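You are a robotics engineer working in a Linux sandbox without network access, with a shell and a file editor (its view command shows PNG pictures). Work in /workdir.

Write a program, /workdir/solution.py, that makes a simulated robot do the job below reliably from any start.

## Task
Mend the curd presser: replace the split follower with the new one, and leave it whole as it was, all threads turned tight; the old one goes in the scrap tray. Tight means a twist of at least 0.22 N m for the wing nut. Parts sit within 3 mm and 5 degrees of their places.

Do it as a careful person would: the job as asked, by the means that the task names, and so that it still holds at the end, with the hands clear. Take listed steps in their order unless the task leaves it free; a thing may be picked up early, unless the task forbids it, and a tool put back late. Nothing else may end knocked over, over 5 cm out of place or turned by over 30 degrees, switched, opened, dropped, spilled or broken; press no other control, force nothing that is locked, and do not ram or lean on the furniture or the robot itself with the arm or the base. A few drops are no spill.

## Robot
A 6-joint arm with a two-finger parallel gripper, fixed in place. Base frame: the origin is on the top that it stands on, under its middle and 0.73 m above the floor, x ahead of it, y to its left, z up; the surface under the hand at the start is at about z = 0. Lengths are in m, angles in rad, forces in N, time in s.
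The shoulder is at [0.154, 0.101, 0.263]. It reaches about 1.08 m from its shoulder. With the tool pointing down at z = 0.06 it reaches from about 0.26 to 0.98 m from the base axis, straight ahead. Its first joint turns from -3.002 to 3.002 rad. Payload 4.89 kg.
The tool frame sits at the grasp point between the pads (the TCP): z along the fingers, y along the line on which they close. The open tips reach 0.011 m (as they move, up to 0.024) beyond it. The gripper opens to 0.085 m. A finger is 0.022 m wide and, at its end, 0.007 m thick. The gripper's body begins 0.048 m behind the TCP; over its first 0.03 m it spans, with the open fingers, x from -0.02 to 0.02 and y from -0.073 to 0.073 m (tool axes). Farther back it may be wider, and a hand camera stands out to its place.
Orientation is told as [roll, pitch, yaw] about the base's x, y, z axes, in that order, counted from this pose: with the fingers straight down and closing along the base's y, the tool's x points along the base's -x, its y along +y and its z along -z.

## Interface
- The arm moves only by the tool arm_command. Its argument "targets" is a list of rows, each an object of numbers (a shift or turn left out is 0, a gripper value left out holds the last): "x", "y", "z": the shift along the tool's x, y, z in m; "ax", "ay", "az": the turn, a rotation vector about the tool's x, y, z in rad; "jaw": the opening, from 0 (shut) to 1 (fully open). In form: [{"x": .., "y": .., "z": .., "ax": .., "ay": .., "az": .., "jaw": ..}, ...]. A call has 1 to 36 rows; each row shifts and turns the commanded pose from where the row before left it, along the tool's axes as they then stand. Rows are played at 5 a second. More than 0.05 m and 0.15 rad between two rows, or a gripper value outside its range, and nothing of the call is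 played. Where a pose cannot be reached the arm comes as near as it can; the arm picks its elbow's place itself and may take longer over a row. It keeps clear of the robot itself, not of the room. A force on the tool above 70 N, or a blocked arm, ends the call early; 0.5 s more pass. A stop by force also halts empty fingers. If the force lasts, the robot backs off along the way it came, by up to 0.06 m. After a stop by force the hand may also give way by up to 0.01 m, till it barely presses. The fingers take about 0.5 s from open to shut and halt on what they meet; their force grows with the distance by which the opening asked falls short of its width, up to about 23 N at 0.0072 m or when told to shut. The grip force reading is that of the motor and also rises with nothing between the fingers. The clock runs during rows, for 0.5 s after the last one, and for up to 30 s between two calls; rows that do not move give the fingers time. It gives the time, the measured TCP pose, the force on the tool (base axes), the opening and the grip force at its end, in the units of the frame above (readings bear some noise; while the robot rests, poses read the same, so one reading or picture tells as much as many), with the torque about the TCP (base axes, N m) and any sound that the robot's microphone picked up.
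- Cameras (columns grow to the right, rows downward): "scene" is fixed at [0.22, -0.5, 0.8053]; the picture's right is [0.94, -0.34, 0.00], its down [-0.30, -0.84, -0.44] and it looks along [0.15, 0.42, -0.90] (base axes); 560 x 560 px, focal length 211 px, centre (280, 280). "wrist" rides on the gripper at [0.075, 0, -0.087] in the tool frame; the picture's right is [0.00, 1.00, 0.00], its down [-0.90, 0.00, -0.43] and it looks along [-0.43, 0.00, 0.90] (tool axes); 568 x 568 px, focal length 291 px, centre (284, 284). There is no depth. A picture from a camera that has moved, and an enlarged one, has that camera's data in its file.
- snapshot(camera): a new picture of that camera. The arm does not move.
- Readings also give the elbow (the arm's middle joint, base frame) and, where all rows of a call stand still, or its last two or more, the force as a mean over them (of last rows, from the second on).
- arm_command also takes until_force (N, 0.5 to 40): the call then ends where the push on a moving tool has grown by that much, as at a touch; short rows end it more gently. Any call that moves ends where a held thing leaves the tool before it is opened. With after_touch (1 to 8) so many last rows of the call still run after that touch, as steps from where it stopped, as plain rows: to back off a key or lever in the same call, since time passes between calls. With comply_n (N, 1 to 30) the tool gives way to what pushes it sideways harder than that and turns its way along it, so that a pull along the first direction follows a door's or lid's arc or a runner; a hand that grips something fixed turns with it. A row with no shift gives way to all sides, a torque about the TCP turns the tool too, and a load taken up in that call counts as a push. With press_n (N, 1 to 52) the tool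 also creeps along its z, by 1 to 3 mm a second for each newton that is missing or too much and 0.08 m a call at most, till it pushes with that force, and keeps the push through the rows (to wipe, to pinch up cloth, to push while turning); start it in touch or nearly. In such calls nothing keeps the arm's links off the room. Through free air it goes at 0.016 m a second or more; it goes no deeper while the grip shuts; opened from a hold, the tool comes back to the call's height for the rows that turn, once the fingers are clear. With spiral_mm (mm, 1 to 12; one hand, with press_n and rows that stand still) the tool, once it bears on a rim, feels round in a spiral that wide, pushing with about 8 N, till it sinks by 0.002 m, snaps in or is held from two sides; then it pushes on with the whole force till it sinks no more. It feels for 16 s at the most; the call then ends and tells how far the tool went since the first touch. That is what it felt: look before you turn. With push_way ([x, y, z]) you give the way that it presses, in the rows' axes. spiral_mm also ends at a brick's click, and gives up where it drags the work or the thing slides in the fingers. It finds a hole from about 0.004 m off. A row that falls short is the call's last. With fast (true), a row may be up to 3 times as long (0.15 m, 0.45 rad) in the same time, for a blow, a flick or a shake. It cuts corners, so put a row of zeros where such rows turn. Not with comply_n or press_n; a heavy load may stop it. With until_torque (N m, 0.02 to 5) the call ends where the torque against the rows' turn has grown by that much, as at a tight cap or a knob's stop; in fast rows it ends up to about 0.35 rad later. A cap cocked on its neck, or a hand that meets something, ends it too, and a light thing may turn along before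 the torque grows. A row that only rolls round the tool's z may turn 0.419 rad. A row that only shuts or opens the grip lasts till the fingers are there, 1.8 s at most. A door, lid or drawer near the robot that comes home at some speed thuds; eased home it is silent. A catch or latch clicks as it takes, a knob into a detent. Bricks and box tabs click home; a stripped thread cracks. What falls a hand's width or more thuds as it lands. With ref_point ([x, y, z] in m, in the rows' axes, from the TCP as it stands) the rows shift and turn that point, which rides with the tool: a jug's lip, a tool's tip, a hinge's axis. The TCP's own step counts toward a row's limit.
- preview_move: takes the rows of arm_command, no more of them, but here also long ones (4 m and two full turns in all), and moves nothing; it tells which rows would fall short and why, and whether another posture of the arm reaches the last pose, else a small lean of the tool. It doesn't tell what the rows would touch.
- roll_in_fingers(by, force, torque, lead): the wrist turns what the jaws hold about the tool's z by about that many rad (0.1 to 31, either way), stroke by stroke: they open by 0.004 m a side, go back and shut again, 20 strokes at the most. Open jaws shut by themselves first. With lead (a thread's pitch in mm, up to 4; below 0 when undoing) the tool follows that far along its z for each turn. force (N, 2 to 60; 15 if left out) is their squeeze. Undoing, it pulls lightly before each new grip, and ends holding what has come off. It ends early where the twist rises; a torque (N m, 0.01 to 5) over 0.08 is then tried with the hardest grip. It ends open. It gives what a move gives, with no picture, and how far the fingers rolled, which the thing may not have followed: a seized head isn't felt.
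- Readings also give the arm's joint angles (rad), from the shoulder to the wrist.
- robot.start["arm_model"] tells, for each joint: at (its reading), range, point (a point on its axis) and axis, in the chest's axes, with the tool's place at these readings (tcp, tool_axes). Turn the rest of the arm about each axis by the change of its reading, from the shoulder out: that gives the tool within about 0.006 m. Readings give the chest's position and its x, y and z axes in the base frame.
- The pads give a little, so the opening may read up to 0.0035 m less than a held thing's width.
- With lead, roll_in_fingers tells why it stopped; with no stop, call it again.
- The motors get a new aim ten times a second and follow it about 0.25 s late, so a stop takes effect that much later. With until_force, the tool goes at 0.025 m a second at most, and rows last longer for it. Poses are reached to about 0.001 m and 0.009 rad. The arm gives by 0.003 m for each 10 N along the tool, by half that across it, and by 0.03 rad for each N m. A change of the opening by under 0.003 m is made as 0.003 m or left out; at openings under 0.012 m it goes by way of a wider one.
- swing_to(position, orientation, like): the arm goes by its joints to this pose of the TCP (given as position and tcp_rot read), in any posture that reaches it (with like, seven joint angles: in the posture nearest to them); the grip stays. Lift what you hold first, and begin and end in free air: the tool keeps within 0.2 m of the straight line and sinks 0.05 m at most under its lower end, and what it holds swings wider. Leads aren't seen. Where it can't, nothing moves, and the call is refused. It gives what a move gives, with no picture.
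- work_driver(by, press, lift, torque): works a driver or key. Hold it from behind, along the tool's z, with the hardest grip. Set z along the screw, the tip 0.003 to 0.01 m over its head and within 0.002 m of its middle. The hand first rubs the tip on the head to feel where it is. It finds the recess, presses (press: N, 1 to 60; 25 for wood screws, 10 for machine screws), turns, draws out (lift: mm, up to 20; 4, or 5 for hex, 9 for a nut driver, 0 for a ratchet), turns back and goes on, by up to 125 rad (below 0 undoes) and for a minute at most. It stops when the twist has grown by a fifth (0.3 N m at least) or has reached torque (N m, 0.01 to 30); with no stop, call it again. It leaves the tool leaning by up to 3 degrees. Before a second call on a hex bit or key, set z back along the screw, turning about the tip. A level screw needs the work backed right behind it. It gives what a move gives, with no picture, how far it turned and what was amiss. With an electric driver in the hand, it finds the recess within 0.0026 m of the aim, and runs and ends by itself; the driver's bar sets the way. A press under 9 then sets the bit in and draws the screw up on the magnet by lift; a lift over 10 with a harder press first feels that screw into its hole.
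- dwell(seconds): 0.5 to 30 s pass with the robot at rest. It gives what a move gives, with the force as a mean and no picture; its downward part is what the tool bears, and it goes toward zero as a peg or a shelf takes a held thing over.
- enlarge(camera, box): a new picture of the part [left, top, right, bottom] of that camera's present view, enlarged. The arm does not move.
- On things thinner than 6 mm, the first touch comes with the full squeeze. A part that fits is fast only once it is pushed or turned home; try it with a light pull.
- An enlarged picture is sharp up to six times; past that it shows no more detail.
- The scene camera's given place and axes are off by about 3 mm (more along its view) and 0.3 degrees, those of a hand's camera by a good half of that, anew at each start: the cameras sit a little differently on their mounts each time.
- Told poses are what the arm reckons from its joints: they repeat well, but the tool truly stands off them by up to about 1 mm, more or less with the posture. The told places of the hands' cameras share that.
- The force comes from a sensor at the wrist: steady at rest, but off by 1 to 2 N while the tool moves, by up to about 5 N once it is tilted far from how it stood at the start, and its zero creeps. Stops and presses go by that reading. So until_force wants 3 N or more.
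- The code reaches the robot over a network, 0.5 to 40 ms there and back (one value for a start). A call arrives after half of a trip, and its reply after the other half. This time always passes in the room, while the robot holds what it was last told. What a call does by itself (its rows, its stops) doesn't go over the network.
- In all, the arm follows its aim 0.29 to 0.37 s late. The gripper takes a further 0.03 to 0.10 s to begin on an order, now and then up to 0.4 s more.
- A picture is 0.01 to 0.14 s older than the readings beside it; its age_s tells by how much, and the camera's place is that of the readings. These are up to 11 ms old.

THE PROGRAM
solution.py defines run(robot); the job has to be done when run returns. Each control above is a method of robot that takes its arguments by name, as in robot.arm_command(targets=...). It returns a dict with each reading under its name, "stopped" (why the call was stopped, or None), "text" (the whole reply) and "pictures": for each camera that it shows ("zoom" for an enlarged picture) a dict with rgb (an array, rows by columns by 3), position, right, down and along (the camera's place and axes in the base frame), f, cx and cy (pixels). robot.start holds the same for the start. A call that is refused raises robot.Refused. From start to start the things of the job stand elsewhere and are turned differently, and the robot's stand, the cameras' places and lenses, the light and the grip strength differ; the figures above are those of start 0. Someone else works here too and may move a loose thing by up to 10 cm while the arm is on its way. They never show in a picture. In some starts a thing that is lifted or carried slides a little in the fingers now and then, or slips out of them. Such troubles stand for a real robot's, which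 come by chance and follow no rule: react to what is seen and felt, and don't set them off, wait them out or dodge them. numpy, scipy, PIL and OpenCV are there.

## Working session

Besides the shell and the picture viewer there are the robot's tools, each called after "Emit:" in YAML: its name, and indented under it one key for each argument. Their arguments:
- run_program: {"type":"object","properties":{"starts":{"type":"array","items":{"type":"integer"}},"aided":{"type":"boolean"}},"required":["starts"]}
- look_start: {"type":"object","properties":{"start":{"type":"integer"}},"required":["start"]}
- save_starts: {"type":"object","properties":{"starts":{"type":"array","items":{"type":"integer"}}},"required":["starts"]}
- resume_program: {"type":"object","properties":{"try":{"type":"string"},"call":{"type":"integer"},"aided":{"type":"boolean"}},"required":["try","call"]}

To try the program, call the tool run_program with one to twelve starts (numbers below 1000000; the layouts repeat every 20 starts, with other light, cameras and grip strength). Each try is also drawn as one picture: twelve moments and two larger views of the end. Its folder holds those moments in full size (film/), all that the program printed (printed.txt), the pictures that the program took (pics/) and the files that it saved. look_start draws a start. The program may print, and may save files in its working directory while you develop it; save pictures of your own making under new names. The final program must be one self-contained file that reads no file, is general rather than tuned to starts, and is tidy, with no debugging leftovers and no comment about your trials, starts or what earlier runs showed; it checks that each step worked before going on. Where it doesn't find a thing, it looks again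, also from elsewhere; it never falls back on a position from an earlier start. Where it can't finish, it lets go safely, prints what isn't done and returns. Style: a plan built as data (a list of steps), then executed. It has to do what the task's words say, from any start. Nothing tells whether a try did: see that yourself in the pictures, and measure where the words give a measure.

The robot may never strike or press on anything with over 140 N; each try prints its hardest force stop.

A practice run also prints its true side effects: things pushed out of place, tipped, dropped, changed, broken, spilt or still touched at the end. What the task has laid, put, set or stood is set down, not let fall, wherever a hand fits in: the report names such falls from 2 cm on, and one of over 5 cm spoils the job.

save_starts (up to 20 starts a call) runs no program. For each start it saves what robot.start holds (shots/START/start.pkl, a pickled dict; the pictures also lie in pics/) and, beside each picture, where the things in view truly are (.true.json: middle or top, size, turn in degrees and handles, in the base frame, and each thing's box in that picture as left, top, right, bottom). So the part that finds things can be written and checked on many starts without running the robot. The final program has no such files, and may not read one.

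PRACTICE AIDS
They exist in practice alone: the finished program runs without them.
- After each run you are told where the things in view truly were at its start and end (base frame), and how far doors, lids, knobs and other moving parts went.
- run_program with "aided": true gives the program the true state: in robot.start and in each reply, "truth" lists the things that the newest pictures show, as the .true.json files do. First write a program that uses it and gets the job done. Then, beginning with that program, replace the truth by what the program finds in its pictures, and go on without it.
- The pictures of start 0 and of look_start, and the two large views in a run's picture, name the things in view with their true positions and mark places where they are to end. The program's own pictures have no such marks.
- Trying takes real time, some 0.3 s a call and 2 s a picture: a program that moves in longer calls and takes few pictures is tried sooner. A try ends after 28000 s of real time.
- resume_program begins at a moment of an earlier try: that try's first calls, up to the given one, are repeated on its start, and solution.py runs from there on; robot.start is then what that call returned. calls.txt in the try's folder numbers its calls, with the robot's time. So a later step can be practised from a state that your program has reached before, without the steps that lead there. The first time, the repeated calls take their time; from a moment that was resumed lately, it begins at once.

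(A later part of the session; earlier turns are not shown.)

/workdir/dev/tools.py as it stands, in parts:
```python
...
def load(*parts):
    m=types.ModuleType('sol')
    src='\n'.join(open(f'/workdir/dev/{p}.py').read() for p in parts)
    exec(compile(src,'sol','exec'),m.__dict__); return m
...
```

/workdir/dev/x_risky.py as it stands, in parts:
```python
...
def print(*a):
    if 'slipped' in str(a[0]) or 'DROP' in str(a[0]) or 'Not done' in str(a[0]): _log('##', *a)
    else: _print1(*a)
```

```bash
cd /workdir/dev && cat p3_arm.py p2_seek.py
```

```text
# ---------------------------------------------------------------------------------- the arm

TRAVEL = 0.26            # with the TCP this high, the hand and its load clear the presser
LOOKOUT = 0.36           # and this high, all else on the bench
TWIST_LIMIT = 2.85       # the last joint is kept within this angle
WRIST = shift(z=0.242)   # where the last two joints' axes cross, in the hand's frame
LEANS = (-0.79, 1.05)    # how far the hand can lean about its y with its fingertips on the bench


class Slipped(Exception):
    """What the fingers held has left them."""


def aloft(pose, height=TRAVEL):
    return at_height(pose, max(height, pose[2, 3]))


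class Arm:
    """Moves the hand, whose frame sits at the TCP with z up and x away from the camera."""

    def __init__(self, robot):
        self.robot = robot
        self.loaded = False
        self.read(robot.start)
        self.aim = self.hand
        model = robot.start["arm_model"]
        self.base = np.add(robot.start["chest position"], model["point"][0])[:2]
        self.offset = np.subtract(model["tcp"], model["point"][0]) @ model["axis"][1]
        self.mount = inverse(self.hand) @ told_camera(robot.start["pictures"]["wrist"])

    def read(self, reply):
        self.hand = shift(*reply["position"])
        self.hand[:3, :3] = Rotation.from_euler("xyz", reply["tcp_rot"]).as_matrix()
        self.gap = reply["finger_gap"]
        self.joints = list(reply["joint angles"])
        self.torque = reply["torque"][2]
        if self.loaded and self.gap < 2 * MM:
            self.loaded = False
            self.aim = self.hand
            raise Slipped()

    def pause(self):
        self.read(self.robot.dwell(seconds=0.5))

    def radius(self, pose):
        return float(np.linalg.norm(pose[:2, 3] - self.base))

    def bearing(self, pose):
        """The first joint's angle with the hand at this pose."""
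        x, y = pose[:2, 3] - self.base
        return math.atan2(y, x) - math.asin(self.offset / max(self.radius(pose), 0.2))

    def twist(self, pose):
        """The last joint's angle with the hand at this pose."""
        return wrap(self.joints[-1] + self.bearing(pose) - self.bearing(self.hand)
                    - heading(pose) + heading(self.hand))

    def easy(self, position, yaw=0.0, period=0):
        """The level hand at a position, turned to a like yaw that twists the wrist least."""
        twist = self.twist(level(position, yaw))
        return level(position, yaw + twist - (wrap(twist, period) if period else 0))

    def suits(self, hand):
        """Whether the hand at this pose leaves the joints some way to go."""
        return abs(self.twist(hand)) < TWIST_LIMIT and 0.32 < self.radius(hand @ WRIST) < 0.84

    def elbows(self, hand):
        """Points along the links that carry the hand at this pose."""
        end = hand @ WRIST
        across = turn(z=self.bearing(end))[:3, 1]
        link = np.cross(across, hand[:3, 2])
        bend = end[:3, 3] - 0.1 * link / np.linalg.norm(link)
        return np.concatenate([np.linspace(end[:3, 3], bend, 3),
                               np.linspace(bend, bend - 0.13 * across, 4)])

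    def clears(self, hand, opening, points):
        """Whether the hand at this pose, and its links, keep off the bench and the points."""
        elbows = self.elbows(hand)
        if elbows[:, 2].min() < 0.08 or (np.linalg.norm(points[:, None] - elbows, axis=2) < 0.07).any():
            return False
        return not whole_hand(opening).meets(apply(inverse(hand), points), 2 * MM)

    def rows(self, start, goal, step, angle=0.14):
        """Rows along the straight line, turning the way round that the wrist allows."""
        yaw = (wrap(self.bearing(goal) - self.bearing(start))
               - self.twist(goal) + self.twist(start))
        leans = [Rotation.from_matrix((turn(z=-heading(pose)) @ pose)[:3, :3]).as_rotvec()
                 for pose in (start, goal)]
        way = goal[:3, 3] - start[:3, 3]
        count = max(1, math.ceil(np.linalg.norm(way) / step),
                    math.ceil((abs(yaw) + np.linalg.norm(leans[1] - leans[0])) / angle))
        poses = [level(start[:3, 3] + part * way, heading(start) + part * yaw)
                 @ turn(*(leans[0] + part * (leans[1] - leans[0])))
                 for part in np.linspace(0, 1, count + 1)]
        return [as_row(inverse(a) @ b) for a, b in zip(poses, poses[1:])]

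    def play(self, rows, **options):
        """Plays rows; tells whether they ran to their end."""
        for done in range(0, len(rows), 36):
            batch = rows[done:done + 36]
            reply = self.robot.arm_command(targets=batch, **options)
            self.read(reply)
            if reply["stopped"] or "out of reach" in reply["text"]:
                self.aim = self.hand
                return False
            for row in batch:
                self.aim = self.aim @ from_row(row)
        return True

    def reaches(self, *poses):
        """Whether the arm can go along straight lines through these poses."""
        legs = [leg for leg in zip((self.aim,) + poses, poses) if not np.allclose(*leg)]
        rows = [row for start, goal in legs for row in self.rows(start, goal, 1.0, 1.0)]
        return not rows or "fall short" not in self.robot.preview_move(targets=rows)["text"]

    def route(self, *poses):
        """Poses that lead over the first of these, if the arm can then go on through them all."""
        start, over = (aloft(pose) for pose in (self.aim, poses[0]))
        routes = ([over], [flat(start), flat(over), over])
        return next((route for route in routes if self.reaches(start, *route, *poses)), [])

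    def move(self, goal):
        if not self.play(self.rows(self.aim, goal, 0.025 if self.loaded else 0.04)):
            self.pause()
            raise Trouble("the arm was stopped on its way")

    def rise(self, z):
        if self.aim[2, 3] < z - MM:
            self.move(at_height(self.aim, z))

    def travel(self, goal):
        """Goes to a pose, over the top of things unless it is close by."""
        if apart(self.aim, goal) > 0.025 or abs(self.twist(goal) - self.twist(self.aim)) > 0.5:
            self.rise(TRAVEL)
            route = self.route(aloft(goal))
            for pose in route:
                self.move(pose)
            if not route:
                self.swing(aloft(goal, LOOKOUT))
        if not np.allclose(self.aim, goal, atol=1e-5):
            self.move(goal)

    def swing(self, goal):
        self.rise(LOOKOUT)
        angles = Rotation.from_matrix(goal[:3, :3]).as_euler("xyz")
        like = [self.bearing(goal)] + self.joints[1:-1] + [self.twist(goal)]
        try:
            reply = self.robot.swing_to(position=goal[:3, 3].tolist(), orientation=angles.tolist(),
                                        like=[float(angle) for angle in like])
        except self.robot.Refused:
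            raise Trouble("the arm cannot get there") from None
        self.read(reply)
        self.aim = self.hand if reply["stopped"] else goal
        if reply["stopped"]:
            self.pause()
            raise Trouble("the arm was stopped on its way")

    def settle(self, goal, slack=0.9 * MM):
        """Goes to a pose close by, and trims it while the readings show it off by over `slack`."""
        self.move(goal)
        for _ in range(4):
            off = goal[:3, 3] - self.hand[:3, 3]
            lean = Rotation.from_matrix(self.hand[:3, :3].T @ goal[:3, :3]).as_rotvec()
            askew = np.linalg.norm(lean) > 0.014
            if np.linalg.norm(off * [1, 1, 0.6]) < slack and not askew:
                break
            self.aim = shift(*-0.6 * off) @ goal @ turn(*-0.7 * askew * lean)
            self.move(goal)

    def feel(self, goal, force, step):
        """Goes to a pose till it meets something; tells whether it did."""
        start = self.aim
        if self.play(self.rows(start, goal, step), until_force=force):
            return False
        self.pause()
        way = goal[:3, 3] - start[:3, 3]
        self.aim = shift(*way * (way @ (self.hand - goal)[:3, 3]) / (way @ way)) @ goal
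        return True

    def jaws(self, opening):
        self.loaded = False
        self.play([{"jaw": opening}])


def as_row(motion):
    """A motion along the hand's axes as a row along the tool's."""
    numbers = np.append(motion[:3, 3], Rotation.from_matrix(motion[:3, :3]).as_rotvec())
    return {name: float(sign * number) for (name, sign), number in zip(ROW_AXES.items(), numbers)}


def from_row(row):
    return nudge([sign * row.get(name, 0.0) for name, sign in ROW_AXES.items()])


ROW_AXES = {"x": -1, "y": 1, "z": -1, "ax": -1, "ay": 1, "az": -1}


# ---------------------------------------------------------------------------------- colours

def ramp(values, low, high):
    return np.clip((values - low) / (high - low), 0, 1)


def warmth(rgb):
    return (rgb[..., 0] - rgb[..., 2]) / (rgb.sum(axis=-1) + 30)


def redness(rgb):
    return (rgb[..., 0] - rgb[..., 1]) / (rgb.sum(axis=-1) + 30)


def red(rgb):
    return ramp(redness(rgb), 0.24, 0.36)


def brown(rgb):
    """How much a colour is like wood or brass, as against the blue bench and the red tray."""
    return ramp(warmth(rgb), 0.04, 0.14) * (1 - red(rgb))


def look_up(image, pixels, outside=0.0):
    columns, rows = np.moveaxis(np.rint(np.clip(pixels, -1, 1e4)).astype(int), -1, 0)
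    inside = (columns >= 0) & (columns < image.shape[1]) & (rows >= 0) & (rows < image.shape[0])
    return np.where(inside, image[rows * inside, columns * inside], outside)


def lattice(centre, radius, step):
    line = np.arange(-radius, radius + step / 2, step)
    x, y = np.meshgrid(centre[0] + line, centre[1] + line)
    return np.stack([x, y, np.zeros_like(x)], axis=-1)


class Kind:
    """What a thing looks like.

    `period` is the turn after which it looks the same (0: round), `margin` the band of ground
    that should show round it, and `toppled` holds the tips and rolls at which it can lie.
    """

    def __init__(self, shape, colour, period, margin, toppled=(), coloured=None, by_colour=False):
        self.shape, self.colour, self.period, self.margin = shape, colour, period, margin
        self.by_colour = by_colour
        self.reaches = margin * np.array([0.6, 0.4, 0.2, 0.1])
        self.rests = [np.eye(4)] + [self.lying(*angles) for angles in toppled]
        mixes = np.random.default_rng(0)
        self.inner = np.concatenate([
            mixes.dirichlet(np.full(len(solid), 1.5 / len(solid)), 24) @ solid
            for solid in (coloured or shape).solids])

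    def lying(self, tip, roll):
        pose = turn(y=math.radians(roll)) @ turn(x=math.radians(tip))
        corners = apply(pose, self.shape.corners())
        return shift(*-corners.mean(axis=0)[:2], -corners[:, 2].min()) @ pose

    def surround(self, rest):
        """Evenly spaced points on the ground round the thing, when it lies in the pose `rest`."""
        corners = apply(rest, self.shape.corners())
        ways = circle(1, 0, 72)
        ring = corners[np.argmax(corners @ ways.T, axis=0)] + self.margin * ways
        ring[:, 2] = corners[:, 2].min()
        ring = np.concatenate([ring, ring[:1]])
        way = np.cumsum(np.linalg.norm(np.diff(ring, axis=0, prepend=ring[:1]), axis=1))
        stops = np.linspace(0, way[-1], 48, endpoint=False)
        return np.stack([np.interp(stops, way, column) for column in ring.T], axis=1)

    def places(self, centre, radius):
        """Points on the bench round `centre`, close enough together to find the thing."""
        return lattice(centre, radius, self.margin / 3).reshape(-1, 3)

    def spread(self, across, turned):
        """How far a thing that stands on a known level may be off its guessed pose."""
        return across, across, 0, 0, 0, turned


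PRESSER_KIND = Kind(PRESSER, brown, PI, 0.025, coloured=BAR.at(shift(z=BAR_FOOT)) + both_ends(
    block(0.050, 0.150, 0, BOARD_EDGE).at(shift(0.090))))
TRAY_KIND = Kind(TRAY, red, PI, 0.012, by_colour=True, coloured=both_ends(
    block(0.004, 0.130, 0.02, 0.028).at(shift(0.080))
    + block(0.150, 0.004, 0.02, 0.028).at(shift(y=0.070))))
FOLLOWER_KIND = Kind(FOLLOWER, brown, 0, 0.012, toppled=[(121, 0)])
BAR_KIND = Kind(BAR, brown, PI, 0.012, toppled=[(90, 0)])
NUT_KIND = Kind(NUT, brown, PI, 0.007, toppled=[(125, 0), (92, 19), (92, -19)])


def best_places(kind, places, rest, score, least, count):
    """The poses among `places` with the highest `score(turned rest)`, well apart from each other."""
    period = kind.period if upright(rest) else 2 * PI
    yaws = np.arange(0, period, PI / 18) if period else [0.0]
    scores = np.array([score(turn(z=yaw)) for yaw in yaws])
    found = []
    while len(found) < count and scores.size and scores.max() > least:
        row, column = np.unravel_index(scores.argmax(), scores.shape)
        found.append(level(places[column], yaws[row]) @ rest)
        alike = np.abs(wrap(np.subtract(yaws, yaws[row]))) < PI / 2 if period > PI else slice(None)
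        scores[alike] *= np.linalg.norm(places - places[column], axis=1) > 3 * kind.margin
    return found


def seek(view, kind, places, rest=np.eye(4), count=5):
    """The likeliest poses of a thing among `places`, by its colour and that of the ground."""
    likeness = view.paint(kind.colour(view.smooth), 0.5)
    inner, outer = apply(rest, kind.inner), kind.surround(rest)

    def share(points):
        return look_up(likeness, view.project(places[:, None] + points), 0.5).mean(axis=1)

    def score(turned):
        return share(apply(turned, inner)) * (1 - share(apply(turned, outer)))

    near = cv2.dilate(likeness, np.ones((7, 7), np.uint8))
    places = places[look_up(near, view.project(places + [0, 0, np.median(inner[:, 2])])) > 0.6]
    places = places[share(outer[::4]) < 0.7]
    return best_places(kind, places, rest, score, 0.45, count)


def seek_edges(view, kind, places, rest, count=2):
    """The likeliest poses of a thing among a few `places`, by its edges alone."""
    middle = places.mean(axis=0)
    across, down = (cv2.Sobel(view.tone, cv2.CV_32F, *order) / 8 for order in ((1, 0), (0, 1)))
    field = ((down - 1j * across) ** 2).sum(axis=2)      # its angle is twice the edge's
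    field *= view.paint(ramp(np.abs(field) ** 0.5, 0.015, 0.05), 0) / (np.abs(field) + 1e-9)
    blur = kind.margin / 7 * view.scale(middle)
    field = gaussian_filter(field, blur)

    def score(turned):
        pose = shift(*middle) @ turned @ rest
        points, ways = kind.shape.visible(apply(inverse(pose), view.eye))
        pixels = view.project(apply(pose, points))
        _, few = np.unique(pixels // (2.5 * blur), axis=0, return_index=True)
        ways = view.project(apply(pose, points + MM * ways))[few] - pixels[few]
        ways = np.exp(2j * np.arctan2(ways[:, 1], ways[:, 0]))
        found = look_up(field, view.project(places[:, None] + apply(turned @ rest, points[few])))
        lengthwise = (ways / ways.sum()).real > 0
        return np.minimum(*((found / ways).real @ group / max(1, group.sum())
                            for group in (lengthwise, ~lengthwise)))

    return best_places(kind, places, rest, score, 0.02, count)


def sight(view, kind, places, taken=()):
    """A thing's support and pose among `places`, but not at a `taken` pose."""
    seekers = [seek, seek_edges] if 0 < len(places) < 5000 else [seek]
    guesses, again = itertools.tee(
        pose for seeker in seekers for rest in kind.rests for pose in seeker(view, kind, places, rest)
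        if all(np.linalg.norm((pose - other)[:3, 3]) > 0.018 for other in taken))
    view = view.tinted(kind.colour) if kind.by_colour else view
    found = best_fit(view, kind.shape, guesses, kind.spread(kind.margin, 0.2), kind.reaches)
    return or_propped(found, view, kind, again)


def or_propped(found, view, kind, guesses):
    """What was found, or a much better fit of the thing propped up on something near a guess."""
    least = max(BELIEVED, found[0]) + 0.1
    spread = [kind.margin] * 3 + [0.2] * 3
    for guess in guesses if len(kind.rests) > 1 else ():
        if found[0] > SURE:
            break
        grade, pose = best_fit(view, kind.shape, [guess], spread, [kind.margin, *kind.reaches])
        if grade > least and -0.01 < kind.shape.foot(pose) < kind.shape.foot(guess) + 0.012:
            found = max(found, (grade, pose), key=first)
    return found


class Ground:
    """A map of the bare bench round a place, from one picture; x and y follow `frame`."""

    STEP = 0.005

    def __init__(self, view, frame, radius):
        self.frame, self.radius = frame, radius
        self.cells = lattice((0, 0), radius, self.STEP)
        blurred = cv2.GaussianBlur(view.rgb, (0, 0), 2.0)
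        pixels = view.project(apply(frame, self.cells))
        warm = look_up(view.paint(warmth(blurred), np.nan), pixels, np.nan)
        light = look_up(blurred.sum(axis=-1), pixels)
        warm -= np.nanpercentile(warm, 30)
        light /= np.median(light[np.abs(warm) < 0.03])
        burnt_out = look_up(blurred[..., 0], pixels) > 225
        self.bare = (warm < np.where(light > 1.7, 0.07, 0.12)) & (light > 0.3) & ~burnt_out

    def mark(self, pose, radius, bare):
        place = apply(inverse(self.frame), pose[:3, 3])
        self.bare[np.linalg.norm((self.cells - place)[..., :2], axis=-1) < radius] = bare

    def room(self, points):
        """How far each point, given in the map's frame, is from all that is not bare."""
        distances = distance_transform_edt(self.bare) * self.STEP
        return look_up(distances, (points[..., :2] + self.radius) / self.STEP)
```

```bash
cd /workdir/dev && cat p1_vision.py; cat p9_dev.py
```

```text
"""Mend the curd presser: swap its split follower for the new one and close it up again.

Things are found by fitting their known shapes to the edges in the pictures. All poses are
4 x 4 matrices in the base frame, unless a name says otherwise; lengths are in metres.
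"""
import contextlib
import copy
import functools
import itertools
import math

import cv2
import numpy as np
from scipy.ndimage import distance_transform_edt, gaussian_filter
from scipy.spatial import ConvexHull
from scipy.spatial.distance import cdist
from scipy.spatial.transform import Rotation

PI = math.pi
MM = 0.001
UP = np.array([0.0, 0.0, 1.0])
QUADRANTS = ((1, 1), (-1, 1), (-1, -1), (1, -1))


class Trouble(Exception):
    """A step did not work out and cannot be put right."""


# ------------------------------------------------------------------------------------ poses

def shift(x=0.0, y=0.0, z=0.0):
    pose = np.eye(4)
    pose[:3, 3] = x, y, z
    return pose


def turn(x=0.0, y=0.0, z=0.0):
    pose = np.eye(4)
    pose[:3, :3] = Rotation.from_rotvec([x, y, z]).as_matrix()
    return pose


def nudge(six):
    """The small motion given by three shifts and a rotation vector."""
    return shift(*six[:3]) @ turn(*six[3:])


def apply(pose, points):
    return np.asarray(points) @ pose[:3, :3].T + pose[:3, 3]


def inverse(pose):
    return np.linalg.inv(pose)


def heading(pose):
    return math.atan2(pose[1, 0], pose[0, 0])


def tilt(pose):
    return math.acos(min(1.0, max(-1.0, pose[2, 2])))


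def upright(pose):
    return tilt(pose) < 0.3


def wrap(angle, period=2 * PI):
    return (angle + period / 2) % period - period / 2


def level(position, yaw):
    return shift(*position) @ turn(z=yaw)


def flat(pose):
    return level(pose[:3, 3], heading(pose))


def at_height(pose, z):
    return shift(z=z - pose[2, 3]) @ pose


def first(pair):
    return pair[0]


def apart(one, other):
    """The level distance between two poses."""
    return float(np.linalg.norm(one[:2, 3] - other[:2, 3]))


# ----------------------------------------------------------------------------------- shapes

class Shape:
    """Convex solids, and points along their edges: place, direction and the two face normals."""

    def __init__(self, solids=(), edges=(), rounded=()):
        self.solids = list(solids)
        self.edges = np.array(edges, float).reshape(-1, 4, 3)
        self.rounded = np.array(rounded, bool)
        self.planes = [np.unique(ConvexHull(s).equations.round(7), axis=0) for s in self.solids]

    def __add__(self, other):
        return Shape(self.solids + other.solids, np.concatenate([self.edges, other.edges]),
                     np.concatenate([self.rounded, other.rounded]))

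    def at(self, pose):
        edges = self.edges @ pose[:3, :3].T
        edges[:, 0] += pose[:3, 3]
        return Shape([apply(pose, s) for s in self.solids], edges, self.rounded)

    def corners(self):
        return np.concatenate(self.solids)

    def foot(self, pose):
        """The height of its lowest point at this pose."""
        return apply(pose, self.corners())[:, 2].min()

    def hides(self, eye, points):
        """Which of the points lie in a solid or behind one, seen from the eye."""
        hidden = np.zeros(len(points), bool)
        for planes in self.planes:
            start = planes[:, :3] @ eye + planes[:, 3] + 0.2 * MM
            end = points @ planes[:, :3].T + planes[:, 3] + 0.2 * MM
            cut = start / np.where(np.abs(start - end) < 1e-12, 1e-12, start - end)
            enter = np.where(start > 0, cut, 0.0).max(axis=1)
            leave = np.where(end > 0, cut, 1.0).min(axis=1)
            hidden |= (enter < leave) & ~((start > 0) & (end > 0)).any(axis=1)
        return hidden

    def meets(self, points, margin):
        """Whether any of the points lies within about `margin` of a solid."""
        return any(((points @ planes[:, :3].T + planes[:, 3]).max(axis=1) < margin).any()
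                   for planes in self.planes)

    def visible(self, eye):
        """The points and directions of the edges that show from the eye."""
        facing = np.einsum("ijk,ik->ij", self.edges[:, 2:], eye - self.edges[:, 0]) > 0
        edges = self.edges[np.where(self.rounded, facing.sum(axis=1) == 1, facing.any(axis=1))]
        edges = edges[~self.hides(eye, edges[:, 0])]
        return edges[:, 0], edges[:, 1]


def prism(foot, top, spacing):
    """The solid between two matching polygons, with edge points about `spacing` apart."""
    foot, top = np.array(foot, float), np.array(top, float)
    middle = (foot.mean(axis=0) + top.mean(axis=0)) / 2

    def normal(a, b, c):
        n = np.cross(b - a, c - a)
        return n / np.linalg.norm(n) * np.sign(n @ (a - middle))

    sides = [normal(foot[i - 1], foot[i], top[i]) for i in range(len(foot))]
    edges, rounded = [], []
    for i, side in enumerate(sides):
        for a, b, face in ((foot[i - 1], foot[i], normal(*foot[:3])),
                           (top[i - 1], top[i], normal(*top[:3])),
                           (foot[i - 1], top[i - 1], sides[i - 1])):
            length = np.linalg.norm(b - a)
            count = max(1, round(length / spacing))
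            for part in (np.arange(count) + 0.5) / count:
                edges.append([a + part * (b - a), (b - a) / length, side, face])
                rounded.append(side @ face > 0.95)
    return Shape([np.concatenate([foot, top])], edges, rounded)


def block(length, width, low, high, spacing=1.0):
    outline = [(i * length / 2, j * width / 2, 0) for i, j in QUADRANTS]
    return prism(outline + low * UP, outline + high * UP, spacing)


def circle(radius, z, count):
    angles = np.arange(count) * 2 * PI / count
    return np.stack([radius * np.cos(angles), radius * np.sin(angles), np.full(count, z)], axis=1)


def drum(foot_radius, top_radius, low, high, spacing, count=48):
    return prism(circle(foot_radius, low, count), circle(top_radius, high, count), spacing)


def smoothed(shape):
    """The shape with all its edges rounded, so that only its outline shows."""
    return Shape(shape.solids, shape.edges, [True] * len(shape.edges))


def pan(length, width, height, corner, flare, spacing):
    """A block with round corners that widens towards its top."""
    arc = circle(1, 0, 16)[:5]
    outline = [apply(turn(z=k * PI / 2), arc) for k in range(4)]
    middles = [(i * (length / 2 - corner), j * (width / 2 - corner), 0) for i, j in QUADRANTS]
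    foot, top = (np.concatenate([way * radius + middle for way, middle in zip(outline, middles)])
                 for radius in (corner - flare, corner))
    return prism(foot, top + height * UP, spacing)


def rim(radius, z, count, facing=1):
    """The round edge of a hole in a level face."""
    edges = [[p, np.cross(UP, p) / radius, facing * UP, facing * UP]
             for p in circle(radius, z, count)]
    return Shape([], edges, [False] * count)


def both_ends(shape):
    return shape + shape.at(turn(z=PI))


STUD_X = 0.085           # the studs stand this far from the presser's middle
STUD_TOP = 0.1745
BOARD_TOP = 0.024
BOARD_EDGE = 0.020       # the height at which its rounded edge shows
MOULD_TOP = 0.099
CURD_TOP = 0.072
BAR_FOOT = 0.138
NUT_SEAT = 0.156
PITCH = 0.00125
THREAD = 6 * PITCH       # how far a nut travels between its seat and the thread's start
TRAY_FLOOR = 0.004

WING_OUTLINE = ((6, 9), (13, 21), (19.6, 21), (20.9, 13), (13.8, 4.2), (6, 2))
WING = prism([(x * MM, -1.9 * MM, z * MM) for x, z in WING_OUTLINE],
             [(x * MM, 1.9 * MM, z * MM) for x, z in WING_OUTLINE], 1.5 * MM)
NUT = (drum(0.009, 0.0075, 0, 0.011, 1.5 * MM, 36) + both_ends(WING)
       + rim(0.0044, 0.011, 24) + rim(0.0044, 0, 24, -1))
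BAR = block(0.216, 0.036, 0, 0.018, 4 * MM) + both_ends(
    (rim(0.0053, 0.018, 20) + rim(0.0053, 0, 20, -1)).at(shift(STUD_X)))
FOLLOWER = smoothed(drum(0.0499, 0.0499, 0.001, 0.0125, 5 * MM, 64)
                    + drum(0.0176, 0.0176, 0.012, 0.0655, 5 * MM))
TRAY = smoothed(pan(0.1685, 0.1485, 0.029, 0.012, 0.002, 8 * MM))
STUD = drum(0.004, 0.004, BOARD_TOP, STUD_TOP - 0.003, 8 * MM, 20) + drum(
    0.0033, 0.0031, STUD_TOP - 0.003, STUD_TOP, 3 * MM, 20)
STUDS = both_ends(STUD.at(shift(STUD_X)))
MOULD = drum(0.055, 0.055, BOARD_TOP, MOULD_TOP, 6 * MM, 64) + rim(0.052, MOULD_TOP, 64)
MOULD_WALL = sum((block(0.004, 0.022, BOARD_TOP, MOULD_TOP + MM).at(turn(z=k * PI / 8) @ shift(0.0535))
                  for k in range(16)), Shape())
BOARD = block(0.230, 0.150, 0, BOARD_EDGE, 5 * MM)
PRESSER = (BOARD + STUDS + MOULD + BAR.at(shift(z=BAR_FOOT))
           + both_ends(NUT.at(shift(STUD_X, 0, NUT_SEAT))))

FINGER_HALF = 0.011      # half a finger's width
FULL_GAP = 0.085


def tip_reach(gap):
    """How far the fingertips reach beyond the TCP at this opening."""
    return math.sqrt(0.057 ** 2 - (gap / 2 - 0.0052) ** 2) - 0.033


def gripper(gap):
    """Blocks, in the hand's frame, that cover what the gripper hides from its camera."""
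    tip = -tip_reach(gap)
    finger = block(0.025, 0.017, tip - MM, tip + 0.045).at(shift(y=gap / 2 + 0.0075))
    link = block(0.040, 0.060, tip + 0.036, 0.090).at(shift(y=gap / 2 + 0.026))
    return both_ends(finger + link) + block(0.046, 0.150, 0.046, 0.150)


@functools.lru_cache
def whole_hand(opening):
    """The gripper at this opening, with its camera and the wrist, as it takes up room."""
    gap = opening * FULL_GAP
    tip = -tip_reach(gap)
    finger = block(2 * FINGER_HALF, 0.014, tip, tip + 0.045).at(shift(y=gap / 2 + 0.007))
    link = prism([(i * 0.018, gap / 2 + 0.010 * (1 + j), tip + 0.030) for i, j in QUADRANTS],
                 [(i * 0.020, 0.0375 * (1 + j), 0.046) for i, j in QUADRANTS], 1.0)
    return (both_ends(finger + link) + block(0.046, 0.150, 0.046, 0.150)
            + block(0.155, 0.040, 0.083, 0.130).at(shift(-0.022))
            + drum(0.042, 0.042, 0.078, 0.240, 1.0, 12))


# --------------------------------------------------------------------------------- pictures

def told_camera(picture):
    axes = np.column_stack([picture["right"], picture["down"], picture["along"]])
    camera = shift(*picture["position"])
    camera[:3, :3] = Rotation.from_matrix(axes).as_matrix()
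    return camera


class View:
    """A picture, the pose of its camera, and the solids that stand in its way."""

    def __init__(self, picture, camera=None, screen=Shape()):
        self.rgb = np.asarray(picture["rgb"], np.float32)[..., :3]
        self.focal = picture["f"]
        self.centre = np.array([picture["cx"], picture["cy"]]) - 0.5
        self.told = self.camera = told_camera(picture) if camera is None else camera
        self.screen = screen
        self.smooth = cv2.GaussianBlur(self.rgb, (0, 0), 0.8)
        self.tone = np.log(self.smooth + 25.0)

    @property
    def eye(self):
        return self.camera[:3, 3]

    def project(self, points, camera=None):
        camera = self.camera if camera is None else camera
        local = (np.asarray(points) - camera[:3, 3]) @ camera[:3, :3]
        return self.centre + self.focal * local[..., :2] / np.maximum(local[..., 2:], 1e-3)

    def ground(self, pixel, z):
        """Where the ray through a pixel meets the height z; None if it does not."""
        ray = self.camera[:3, :3] @ np.append((np.asarray(pixel) - self.centre) / self.focal, 1)
        return self.eye + ray * (z - self.eye[2]) / ray[2] if ray[2] < -0.05 else None

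    def scale(self, point):
        """Pixels for each metre at this point."""
        return self.focal / max(0.02, (point - self.eye) @ self.camera[:3, 2])

    def shows(self, points, margin=3):
        pixels = self.project(points)
        inside = (pixels > margin) & (pixels < np.array(self.rgb.shape[1::-1]) - 1 - margin)
        return inside.all(axis=1) & ~self.screen.hides(self.eye, points)

    def tinted(self, tint):
        """The same view, with edges only where `tint(rgb)` changes."""
        view = copy.copy(self)
        view.tone = np.repeat(tint(self.smooth)[..., None], 3, axis=2)
        return view

    def paint(self, likeness, unknown):
        """The picture's `likeness`, with the value `unknown` where the screen hides the scene."""
        height, width = likeness.shape
        pixels = np.stack(np.meshgrid(np.arange(2, width, 4), np.arange(2, height, 4)), axis=-1)
        rays = np.insert((pixels.reshape(-1, 2) - self.centre) / self.focal, 2, 1, axis=1)
        hidden = self.screen.hides(self.eye, apply(self.camera, rays)).reshape(pixels.shape[:2])
        hidden = cv2.resize(hidden.astype(np.uint8), (width, height), interpolation=cv2.INTER_NEAREST)
        return np.where(hidden, np.float32(unknown), likeness.astype(np.float32))


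def sample(image, pixels):
    pixels = pixels.astype(np.float32)
    return cv2.remap(image, pixels[..., 0], pixels[..., 1], cv2.INTER_LINEAR,
                     borderMode=cv2.BORDER_REPLICATE)


def match_edges(view, shape, pose, reach):
    """Looks across each visible edge, up to `reach` metres, for the picture's own edge.

    Gives the edge points (in the shape's frame), their normals in the picture, the pixels
    found and a weight, which is 0 where there was no edge to be seen.
    """
    points, directions = shape.visible(apply(inverse(pose), view.eye))
    shown = view.shows(apply(pose, points))
    points, directions = points[shown], directions[shown]
    if not len(points):
        return points, np.zeros((0, 2)), np.zeros((0, 2)), np.zeros(0)
    pixels = view.project(apply(pose, points))
    along = view.project(apply(pose, points + 1e-4 * directions)) - pixels
    along /= np.linalg.norm(along, axis=1, keepdims=True) + 1e-12
    across = along[:, ::-1] * [1, -1]
    span = int(np.clip(reach * view.scale(pose[:3, 3]), 3, 60))
    steps = np.arange(-span - 2, span + 3)
    lines = pixels[:, None] + steps[:, None] * across[:, None]
    profile = sum(sample(view.tone, lines + k * along[:, None]) for k in (-1.5, 0, 1.5)) / 3
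    slope = np.linalg.norm(profile[:, 2:] - profile[:, :-2], axis=2) / 2
    inner = slope[:, 1:-1]
    peaks = (inner >= slope[:, :-2]) & (inner > slope[:, 2:])
    nearness = np.exp(-1.5 * (steps[2:-2] / span) ** 2)
    best = np.argmax(peaks * np.sqrt(inner) * nearness, axis=1)
    rows = np.arange(len(best))
    left, peak, right = (slope[rows, best + k] for k in range(3))
    offset = best - span + np.clip(0.5 * (left - right) / (left - 2 * peak + right - 1e-9), -1, 1)
    weight = np.clip((peak - 0.02) / 0.06, 0, 1) * peaks[rows, best]
    return points, across, pixels + offset[:, None] * across, weight


def adjust(views, shape, model, spread, reaches, start=0.0):
    """Fits the numbers of `model(numbers, view) -> (pose, camera)` to the views' edges.

    `spread` tells how far each number may be expected from 0; `reaches` narrows the search.
    """
    spread = np.array(spread, float)
    unit = np.eye(len(spread))
    scaled = start / np.where(spread > 0, spread, np.inf)
    for reach in np.repeat(reaches, 2):
        misses, slopes, weights, slacks = [], [], [], []
        for view in views:
            pose, view.camera = model(scaled * spread, view)
            points, across, found, weight = match_edges(view, shape, pose, reach)
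            tried = [model((scaled + step) * spread, view) for step in (0, *(0.01 * unit))]
            miss = np.array([((view.project(apply(there, points), camera) - found) * across).sum(1)
                             for there, camera in tried])
            misses.append(miss[0])
            slopes.append((miss[1:] - miss[0]).T / 0.01)
            weights.append(weight)
            slacks.append(np.full(len(weight), max(0.6, 0.4 * reach * view.scale(pose[:3, 3]))))
        miss, slope, weight, slack = map(np.concatenate, (misses, slopes, weights, slacks))
        step = np.zeros(len(spread))
        for _ in range(6):
            trust = weight / (slack ** 2 + (miss + slope @ step) ** 2)
            step = -np.linalg.solve(slope.T * trust @ slope + unit, slope.T * trust @ miss + scaled)
        scaled += step
    return scaled * spread


LIKELY, BELIEVED, SURE = 0.50, 0.62, 0.80    # grades of support


def support(view, shape, pose):
    """The share of the shape's visible edges that lie on an edge of the picture."""
    points, across, found, weight = match_edges(view, shape, pose, 0)
    if len(points) < 25:
        return 0.0
    pixels, scale = view.project(apply(pose, points)), view.scale(pose[:3, 3])
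    miss = np.abs(((pixels - found) * across).sum(axis=1))
    crowding = (cdist(pixels, pixels) < MM * scale).sum(axis=1)
    good = np.minimum(1, 2 * weight) * (miss < np.clip(0.5 * MM * scale, 1.2, 2.5))
    return float(np.average(good, weights=1 / crowding))


def fit(view, shape, pose, spread, reaches, axes=np.eye(4)):
    """Refines a pose; `spread` holds its three shifts and three turns along `axes`."""
    pivot = axes.copy()
    pivot[:3, 3] = apply(pose, shape.corners().mean(axis=0))
    rest = inverse(pivot) @ pose

    def model(six, seen):
        return pivot @ nudge(six) @ rest, seen.camera

    return model(adjust([view], shape, model, spread, reaches), view)[0]


def best_fit(view, shape, guesses, spread, reaches, axes=np.eye(4)):
    """Refines guesses until one fits very well; gives the best one's support and pose."""
    best = 0.0, None
    for guess in guesses:
        pose = fit(view, shape, guess, spread, reaches, axes)
        best = max(best, (support(view, shape, pose), pose), key=first)
        if best[0] > SURE:
            break
    return best


def calibrate(views, presser):
    """Fits the presser's pose and the hand camera's mount to views from several sides.

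    Gives the fit's support, the pose and the mount's correction.
    """
    def model(numbers, view):
        return (presser @ shift(*numbers[:2]) @ turn(z=numbers[2]), view.told @ nudge(numbers[3:]))

    def grade(numbers):
        for view in views:
            pose, view.camera = model(numbers, view)
        return np.mean([support(view, PRESSER, pose) for view in views])

    spread = [0.01, 0.01, 0.05, 2 * MM, 2 * MM, 3 * MM, 0.004, 0.004, 0.004]
    bare = BOARD + MOULD + BAR.at(shift(z=BAR_FOOT))
    best = np.zeros(len(spread))
    for number in (5, 0, 4, 3, 1, 5):
        starts = [best + step * np.eye(len(spread))[number] for step in (-3 * MM, 3 * MM)]
        rough = [adjust(views, bare, model, spread,
                        (8 * MM, 5 * MM, 3 * MM), start) for start in starts]
        fine = [adjust(views, PRESSER, model, spread, (3 * MM, 2 * MM, 1.5 * MM, MM), start)
                for start in rough]
        best = max([best] + fine, key=grade)
    return grade(best), model(best, views[0])[0], nudge(best[3:])


# ======================================================================== DEV ONLY
import pickle as _pickle, time as _time, traceback as _tb, builtins as _bi, os as _os, sys as _sys
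_LOG = open('log.txt', 'a')
_state = {'n': 0, 'truth': None, 'job': None, 'fit': 0, 't': 0}
def _log(*a):
    _LOG.write(' '.join(str(x) for x in a) + '\n'); _LOG.flush()
def print(*a):
    _log('##', *a)
    if not str(a[0]).startswith('Done'): _bi.print(f"[{_state['t']:.0f}s]", *a)
def _p(T):
    e = Rotation.from_matrix(T[:3, :3]).as_euler('ZYX', degrees=True)
    return f"({T[0,3]*1e3:.1f} {T[1,3]*1e3:.1f} {T[2,3]*1e3:.1f} y{e[0]:.1f} p{e[1]:.1f} r{e[2]:.1f})"
def _who():
    names = [f.name for f in _tb.extract_stack() if not f.name.startswith('_') and f.name not in ('run', '<module>', 'play', 'call', '<lambda>', '<genexpr>')]
    return '.'.join(names[-3:])
class _Robot:
    def __init__(s, r): s._r = r; s.start = r.start; s.Refused = r.Refused
    def __getattr__(s, name):
        f = getattr(s._r, name)
        def call(**kw):
            try: rep = f(**kw)
            except s._r.Refused as e:
                _log('REFUSED', name, e); raise
            _state['n'] += 1
            if rep.get('truth'): _state['truth'] = rep['truth']
            if 'position' in rep and name != 'snapshot':
                _state['t'] = rep['t']
                p = np.array(rep['position']) * 1e3; r = np.array(rep['tcp_rot']) * 1e3
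                known = ('t:', 'position', 'tcp_rot', 'ft_force', 'torque:', 'finger_gap', 'grasp_force', 'joint angles', 'elbow', 'joints allow', 'chest', 'mean force', 'stopped in', 'stops so far')
                ex = ' | '.join(l for l in rep['text'].split('\n') if l and not l.startswith(known))
                o = {k: v for k, v in kw.items() if k.startswith('until')}
                _log(f"{_state['n']} t{rep['t']:.1f} {_who()} n{len(kw.get('targets', []))}{o or ''} p {p[0]:.1f} {p[1]:.1f} {p[2]:.1f} r {r[0]:.0f} {r[1]:.0f} {r[2]:.0f} j7 {rep['joint angles'][-1]:.2f} F{rep['ft_force']} Tz{rep['torque'][2]} g{rep['finger_gap']*1e3:.1f}", (rep['stopped'] or '')[:90], ex[:200])
            else:
                _log(_state['n'], name, _who(), rep['text'][:150].replace('\n', ' ') if name == 'preview_move' else '')
            return rep
        return call
_NAMES = {id(NUT): 'nut', id(BAR): 'bar', id(FOLLOWER): 'follower', id(TRAY): 'tray', id(PRESSER): 'presser', id(MOULD): 'mould'}
_best_fit = best_fit
def best_fit(view, shape, guesses, spread, reaches, axes=np.eye(4), **kw):
    source, guesses = guesses, []
    def _tap():
        for g in source:
            guesses.append(g); yield g
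    out = _best_fit(view, shape, _tap(), spread, reaches, axes, **kw)
    grade, pose = out
    _state['fit'] += 1; nm = _NAMES.get(id(shape), '?')
    if pose is None:
        _log(f"   FIT{_state['fit']} {nm} {_who()} none of {len(guesses)}")
    else:
        tr = ''
        if _state['truth']:
            c = apply(pose, (shape.corners().min(0) + shape.corners().max(0)) / 2)
            L = [t for t in _state['truth'] if 'centre' in t and nm in t['name']]
            if L:
                t = min(L, key=lambda t: np.linalg.norm(c - t['centre'])); tr = f"TRUE {[round(x*1e3) for x in t['centre'][:2]]} z{t['foot_top_z'][0]*1e3:.0f} y{t['yaw']} t{t['tilt']}"
        rel = 'inhand' + _p(inverse(axes) @ pose) if not np.allclose(axes, np.eye(4)) else ''
        _log(f"   FIT{_state['fit']} {nm} {_who()} s{grade:.2f} of{len(guesses)} {_p(pose)} {rel} {tr}")
    _os.makedirs('fits', exist_ok=True)
    _pickle.dump(dict(n=_state['n'], focal=view.focal, centre=view.centre, camera=view.camera, solids=view.screen.solids, shape=nm, guesses=guesses, spread=spread, reaches=reaches, axes=axes, pose=pose, grade=grade, truth=_state['truth'], who=_who(),
                      png=cv2.imencode('.png', view.rgb.astype('u1')[..., ::-1])[1]), open(f"fits/{_state['fit']:03d}.pkl", 'wb'))
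    return out
_calibrate = calibrate
def calibrate(views, presser):
    g, pose, c = _calibrate(views, presser)
    _log('   CAL', _p(pose), 'corr', _p(c), round(g, 2))
    return g, pose, c
_run = run
def run(robot):
    try:
        _run(_Robot(robot))
    except Exception:
        _log(_tb.format_exc()); raise
    _bi.print('end at', _state['t'], 'calls', _state['n'])
def _snap(job):
    return dict(n=_state['n'], presser=job.presser, front=job.front, mount=job.arm.mount, aim=job.arm.aim, base=job.arm.base, offset=job.arm.offset, tray=job.tray.pose,
                wrist={k: v for k, v in job.robot.start['pictures']['wrist'].items()},
                parts={k: (p.pose, p.home) for k, p in job.parts.items()})
def _wrap_step(step, k):
    def _f(job, *a):
        step(job, *a)
        _pickle.dump(_snap(job), open(f'state_{k:02d}.pkl', 'wb'))
    return _f
PLAN[:] = [(w, _wrap_step(s, k), *r) for k, (w, s, *r) in enumerate(PLAN)]
```

```bash
cd /workdir/dev && mkdir -p bak4 && cp p*.py bak4/ && cat x_map.py && cat leaf.py && cat ev.py | head -60
```

```text
def _run(robot):
    job = Job(robot); arm = job.arm
    job.survey()
    arm.travel(job.presser @ shift(z=TRAVEL))
    _bi.print('presser', _p(job.presser), 'front', job.front)
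    for y in np.arange(-0.3, -0.91, -0.075):
        row = ''
        for x in np.arange(-0.15, 0.21, 0.025):
            hand = arm.easy((x, y, 0.025))
            row += '.' if arm.gets_down(hand) else ('o' if arm.reaches(at_height(hand, 0.1), hand) else '#')
        _bi.print(f'{y:.3f}', row)
    for k, (along, side) in enumerate(((0.1, job.front), (-0.1, job.front), (0.0, -job.front), (-0.15, -job.front))):
        arm.travel(job.presser @ shift(along, 0.08 * side, LOOKOUT + 0.06))
        v = job.look(); g = Ground(v, job.presser, 0.55)
        cv2.imwrite(f'g{k}.png', np.hstack([cv2.resize(v.rgb.astype('u1')[..., ::-1], (442, 442)), cv2.resize(np.repeat(g.bare[::-1, :, None], 3, 2).astype('u1') * 255, (442, 442))]))
import sys,glob,pickle,re,numpy as np
for d in sorted(sum((glob.glob(f'/workdir/runs/{a}') for a in sys.argv[1:]),[])):
    seq=[]
    for f in sorted(glob.glob(d+'/fits/*.pkl'),key=lambda f:int(f.split('/')[-1][:-4])):
        p=pickle.load(open(f,'rb'))
        for t in p['truth'] or []:
            if 'leaflet' in t['name']:
                s=(tuple(np.round(np.array(t['centre'])*1e3).astype(int).tolist()),t['yaw'])
                if not seq or seq[-1][1]!=s: seq.append((p['n'],s,p['who'].split('.')[0]))
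    print(d.split('/')[-1],len(seq),seq[:1],seq[1:2],seq[2:][-1:])
import sys,glob,re
for d in sorted(sum((glob.glob(f'/workdir/runs/{a}') for a in sys.argv[1:]),[])):
    print('==',d.split('/')[-1]); out=[]
    for l in open(d+'/log.txt'):
        if '## DROP' in l: name=' '.join(l.split()[2:4]); out.append('\n  DROP '+name)
        elif 'LANDED' in l:
            L=eval(l[l.index('['):]); out.append('#'+l.split()[1]+' '+' '.join(f"{p}t{t}" for n,p,_,t in L if 'nut' in n or n==name))
        elif 'left the tool' in l or 'slipped' in l and 'DROP' not in ''.join(out[-2:]): out.append('REAL' if 'slipped' in l else '')
        elif 'Could not' in l: out.append('\n  '+l.strip())
        elif 'passed its limit' in l: out.append('FORCE@'+l.split()[0])
        elif 'rescue.jaws' in l: out.append('resc(g'+re.search(r' g([0-9.]+)',l)[1]+')')
        elif re.search(r'free.drag n',l): out.append('drag')
        elif 'REFUSED' in l: out.append('REFUSED')
        elif re.search(r'descend.feel.*stopped',l): out.append('MET@'+l.split()[0])
    print(' '.join(out).lstrip('\n'))
```

```bash
cd /workdir && ls shots | head -30; python3 - <<'E'
import json,glob,numpy as np
for s in range(20):
    fs=glob.glob(f'shots/{s}/**/*scene*.true.json',recursive=True)
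    if not fs: print(s,'none'); continue
    T=json.load(open(fs[0]))
    T=T if isinstance(T,list) else T.get('things',T)
    if s==0: print(T)
    break
E
cat dev/moved.py
```

```text
0
1
10
11
12
13
14
15
16
17
18
19
2
3
4
5
6
7
8
9
[{'name': 'curd mould', 'centre': [0.3, -0.42, 0.062], 'size': [0.11, 0.11, 0.075], 'yaw': -90.0, 'tilt': 0, 'foot_top_z': [0.024, 0.099], 'box': [277, 332, 311, 369]}, {'name': 'new follower', 'centre': [0.135, -0.546, 0.033], 'size': [0.1, 0.1, 0.066], 'yaw': -158.0, 'tilt': 0, 'foot_top_z': [0.0, 0.066], 'box': [244, 392, 275, 428]}, {'name': 'cross bar', 'centre': [0.3, -0.42, 0.147], 'size': [0.216, 0.036, 0.018], 'yaw': -90.0, 'tilt': 0, 'foot_top_z': [0.138, 0.156], 'box': [278, 311, 316, 387]}, {'name': 'wing nut', 'centre': [0.3, -0.335, 0.166], 'size': [0.042, 0.018, 0.021], 'yaw': -90.0, 'tilt': 0, 'foot_top_z': [0.156, 0.177], 'box': [283, 312, 289, 325]}, {'name': 'wing nut', 'centre': [0.3, -0.505, 0.166], 'size': [0.042, 0.018, 0.021], 'yaw': -90.0, 'tilt': 0, 'foot_top_z': [0.156, 0.177], 'box': [304, 368, 311, 383]}, {'name': 'split follower', 'centre': [0.3, -0.42, 0.105], 'size': [0.1, 0.1, 0.066], 'yaw': -90.0, 'tilt': 0, 'foot_top_z': [0.072, 0.138], 'box': [279, 335, 309, 366]}, {'name': 'scrap', 'top': [0.405, -0.15, 0.004], 'size': [0.164, 0.144], 'yaw': -90.0}]
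import sys,glob,re,math
for d in sorted(sum((glob.glob(f'/workdir/runs/{a}') for a in sys.argv[1:]),[])):
    try: L=open(d+'/log.txt').read().split('\n')
    except: continue
    prev=None
    for l in L:
        if 'slipped' in l or 'release' in l or 'rescue' in l or 'drag' in l: prev=None
        m=re.search(r'FIT\d+ (\w+) (\S+) s(\S+) of\d+ \((\S+) (\S+) .*TRUE \[(-?\d+), (-?\d+)\] z(\S+)',l)
        if m and ('find.view_at' in m[2] or 'approach.view_at' in m[2]):
            t=(int(m[6]),int(m[7]))
            if prev and prev[0]==m[1] and prev[2]>0.7 and 'approach' in m[2] and math.dist(t,prev[1])>15: print(d.split('/')[-1],m[1],prev[1],'->',t,round(math.dist(t,prev[1])))
            prev=(m[1],t,float(m[3])) if 'find' in m[2] else None
```

```bash
cd /workdir && python3 - <<'E'
import json,glob,numpy as np
for s in range(20):
    T=[]
    for f in glob.glob(f'shots/{s}/**/*.true.json',recursive=True): T+=json.load(open(f))
    d={t['name']:t for t in T}
    m=d['curd mould']; c=np.array(m['centre'][:2]); a=np.radians(m['yaw']); R=np.array([[np.cos(a),np.sin(a)],[-np.sin(a),np.cos(a)]])
    def uv(n):
        if n not in d: return None
        p=d[n].get('centre',d[n].get('top')); return np.round(R@(np.array(p[:2])-c),3).tolist()
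    print(s,c,m['yaw'],'new',uv('new follower'),'tray',uv('scrap'),[ (n,uv(n)) for n in d if n not in('curd mould','new follower','scrap','cross bar','wing nut','split follower')])
E
python3 dev/moved.py '0[23]*' | awk '{print $2}' | sort | uniq -c
```

```text
      2 follower
      4 nutTraceback (most recent call last):
  File "<stdin>", line 5, in <module>
TypeError: string indices must be integers, not 'str'
```

```bash
cd /workdir && python3 - <<'E'
import json,glob,numpy as np
for s in range(20):
    T=[]
    for f in glob.glob(f'shots/{s}/**/*.true.json',recursive=True):
        J=json.load(open(f)); T+=J if isinstance(J,list) else J['things']
    d={t['name']:t for t in T}
    m=d['curd mould']; c=np.array(m['centre'][:2]); a=np.radians(m['yaw']); R=np.array([[np.cos(a),np.sin(a)],[-np.sin(a),np.cos(a)]])
    def uv(n):
        if n not in d: return None
        p=d[n].get('centre',d[n].get('top')); return np.round(R@(np.array(p[:2])-c),3).tolist()
    print(s,c,m['yaw'],'new',uv('new follower'),'tray',uv('scrap'),[ (n,uv(n)) for n in d if n not in('curd mould','new follower','scrap','cross bar','wing nut','split follower')])
E
python3 dev/moved.py '0[23]*'
```

```text
0 [ 0.3  -0.42] -90.0 new [0.126, -0.165] tray [-0.27, 0.105] []
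1 [ 0.25 -0.47] -90.0 new [0.206, -0.129] tray [-0.27, 0.105] [('scrap tray', [-0.27, 0.105])]
2 [ 0.2  -0.57] -90.0 new [0.26, -0.022] tray [-0.27, 0.105] [('scrap tray', [-0.27, 0.105])]
3 [ 0.25 -0.42] -90.0 new [0.23, -0.02] tray [-0.27, 0.105] []
4 [ 0.3  -0.52] -90.0 new [0.23, -0.095] tray [-0.27, 0.105] [('scrap tray', [-0.27, 0.105])]
5 [ 0.3  -0.52] -90.0 new [0.302, -0.083] tray [-0.27, 0.105] [('scrap tray', [-0.27, 0.105])]
6 [0.57 0.2 ] 0.0 new [0.241, 0.002] tray [-0.27, 0.105] []
7 [ 0.25 -0.52] -90.0 new [0.261, -0.025] tray [-0.27, 0.105] [('scrap tray', [-0.27, 0.105])]
8 [ 0.3  -0.52] -90.0 new [0.248, -0.004] tray [-0.27, 0.105] []
9 [ 0.25 -0.52] -90.0 new [0.323, -0.083] tray [-0.27, 0.105] []
10 [ 0.25 -0.52] -90.0 new [0.281, 0.005] tray [-0.27, 0.105] [('scrap tray', [-0.27, 0.105])]
11 [ 0.25 -0.42] -90.0 new [0.238, -0.002] tray [-0.27, 0.105] []
12 [ 0.3  -0.52] -90.0 new [0.266, 0.026] tray [-0.27, 0.105] []
13 [ 0.25 -0.57] -90.0 new [0.305, -0.055] tray [-0.27, 0.105] [('scrap tray', [-0.27, 0.105])]
14 [ 0.3  -0.52] -90.0 new [0.283, -0.041] tray [-0.27, 0.105] []
15 [ 0.2  -0.57] -90.0 new [0.215, -0.083] tray [-0.27, 0.105] []
16 [ 0.3  -0.47] -90.0 new [0.202, -0.08] tray [-0.27, 0.105] []
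17 [ 0.2  -0.57] -90.0 new [0.247, -0.048] tray [-0.27, 0.105] []
18 [ 0.3  -0.52] -90.0 new [0.212, -0.139] tray [-0.27, 0.105] [('scrap tray', [-0.27, 0.105])]
19 [ 0.3  -0.52] -90.0 new [0.19, -0.113] tray [-0.27, 0.105] []
027_start38 nut (130, -609) -> (75, -661) 76
029_start29 follower (167, -843) -> (213, -906) 78
031_start0 nut (48, -465) -> (87, -416) 63
031_start7 follower (225, -781) -> (139, -775) 86
033_start11 nut (80, -421) -> (-20, -421) 100
033_start12 nut (56, -823) -> (103, -738) 97
```

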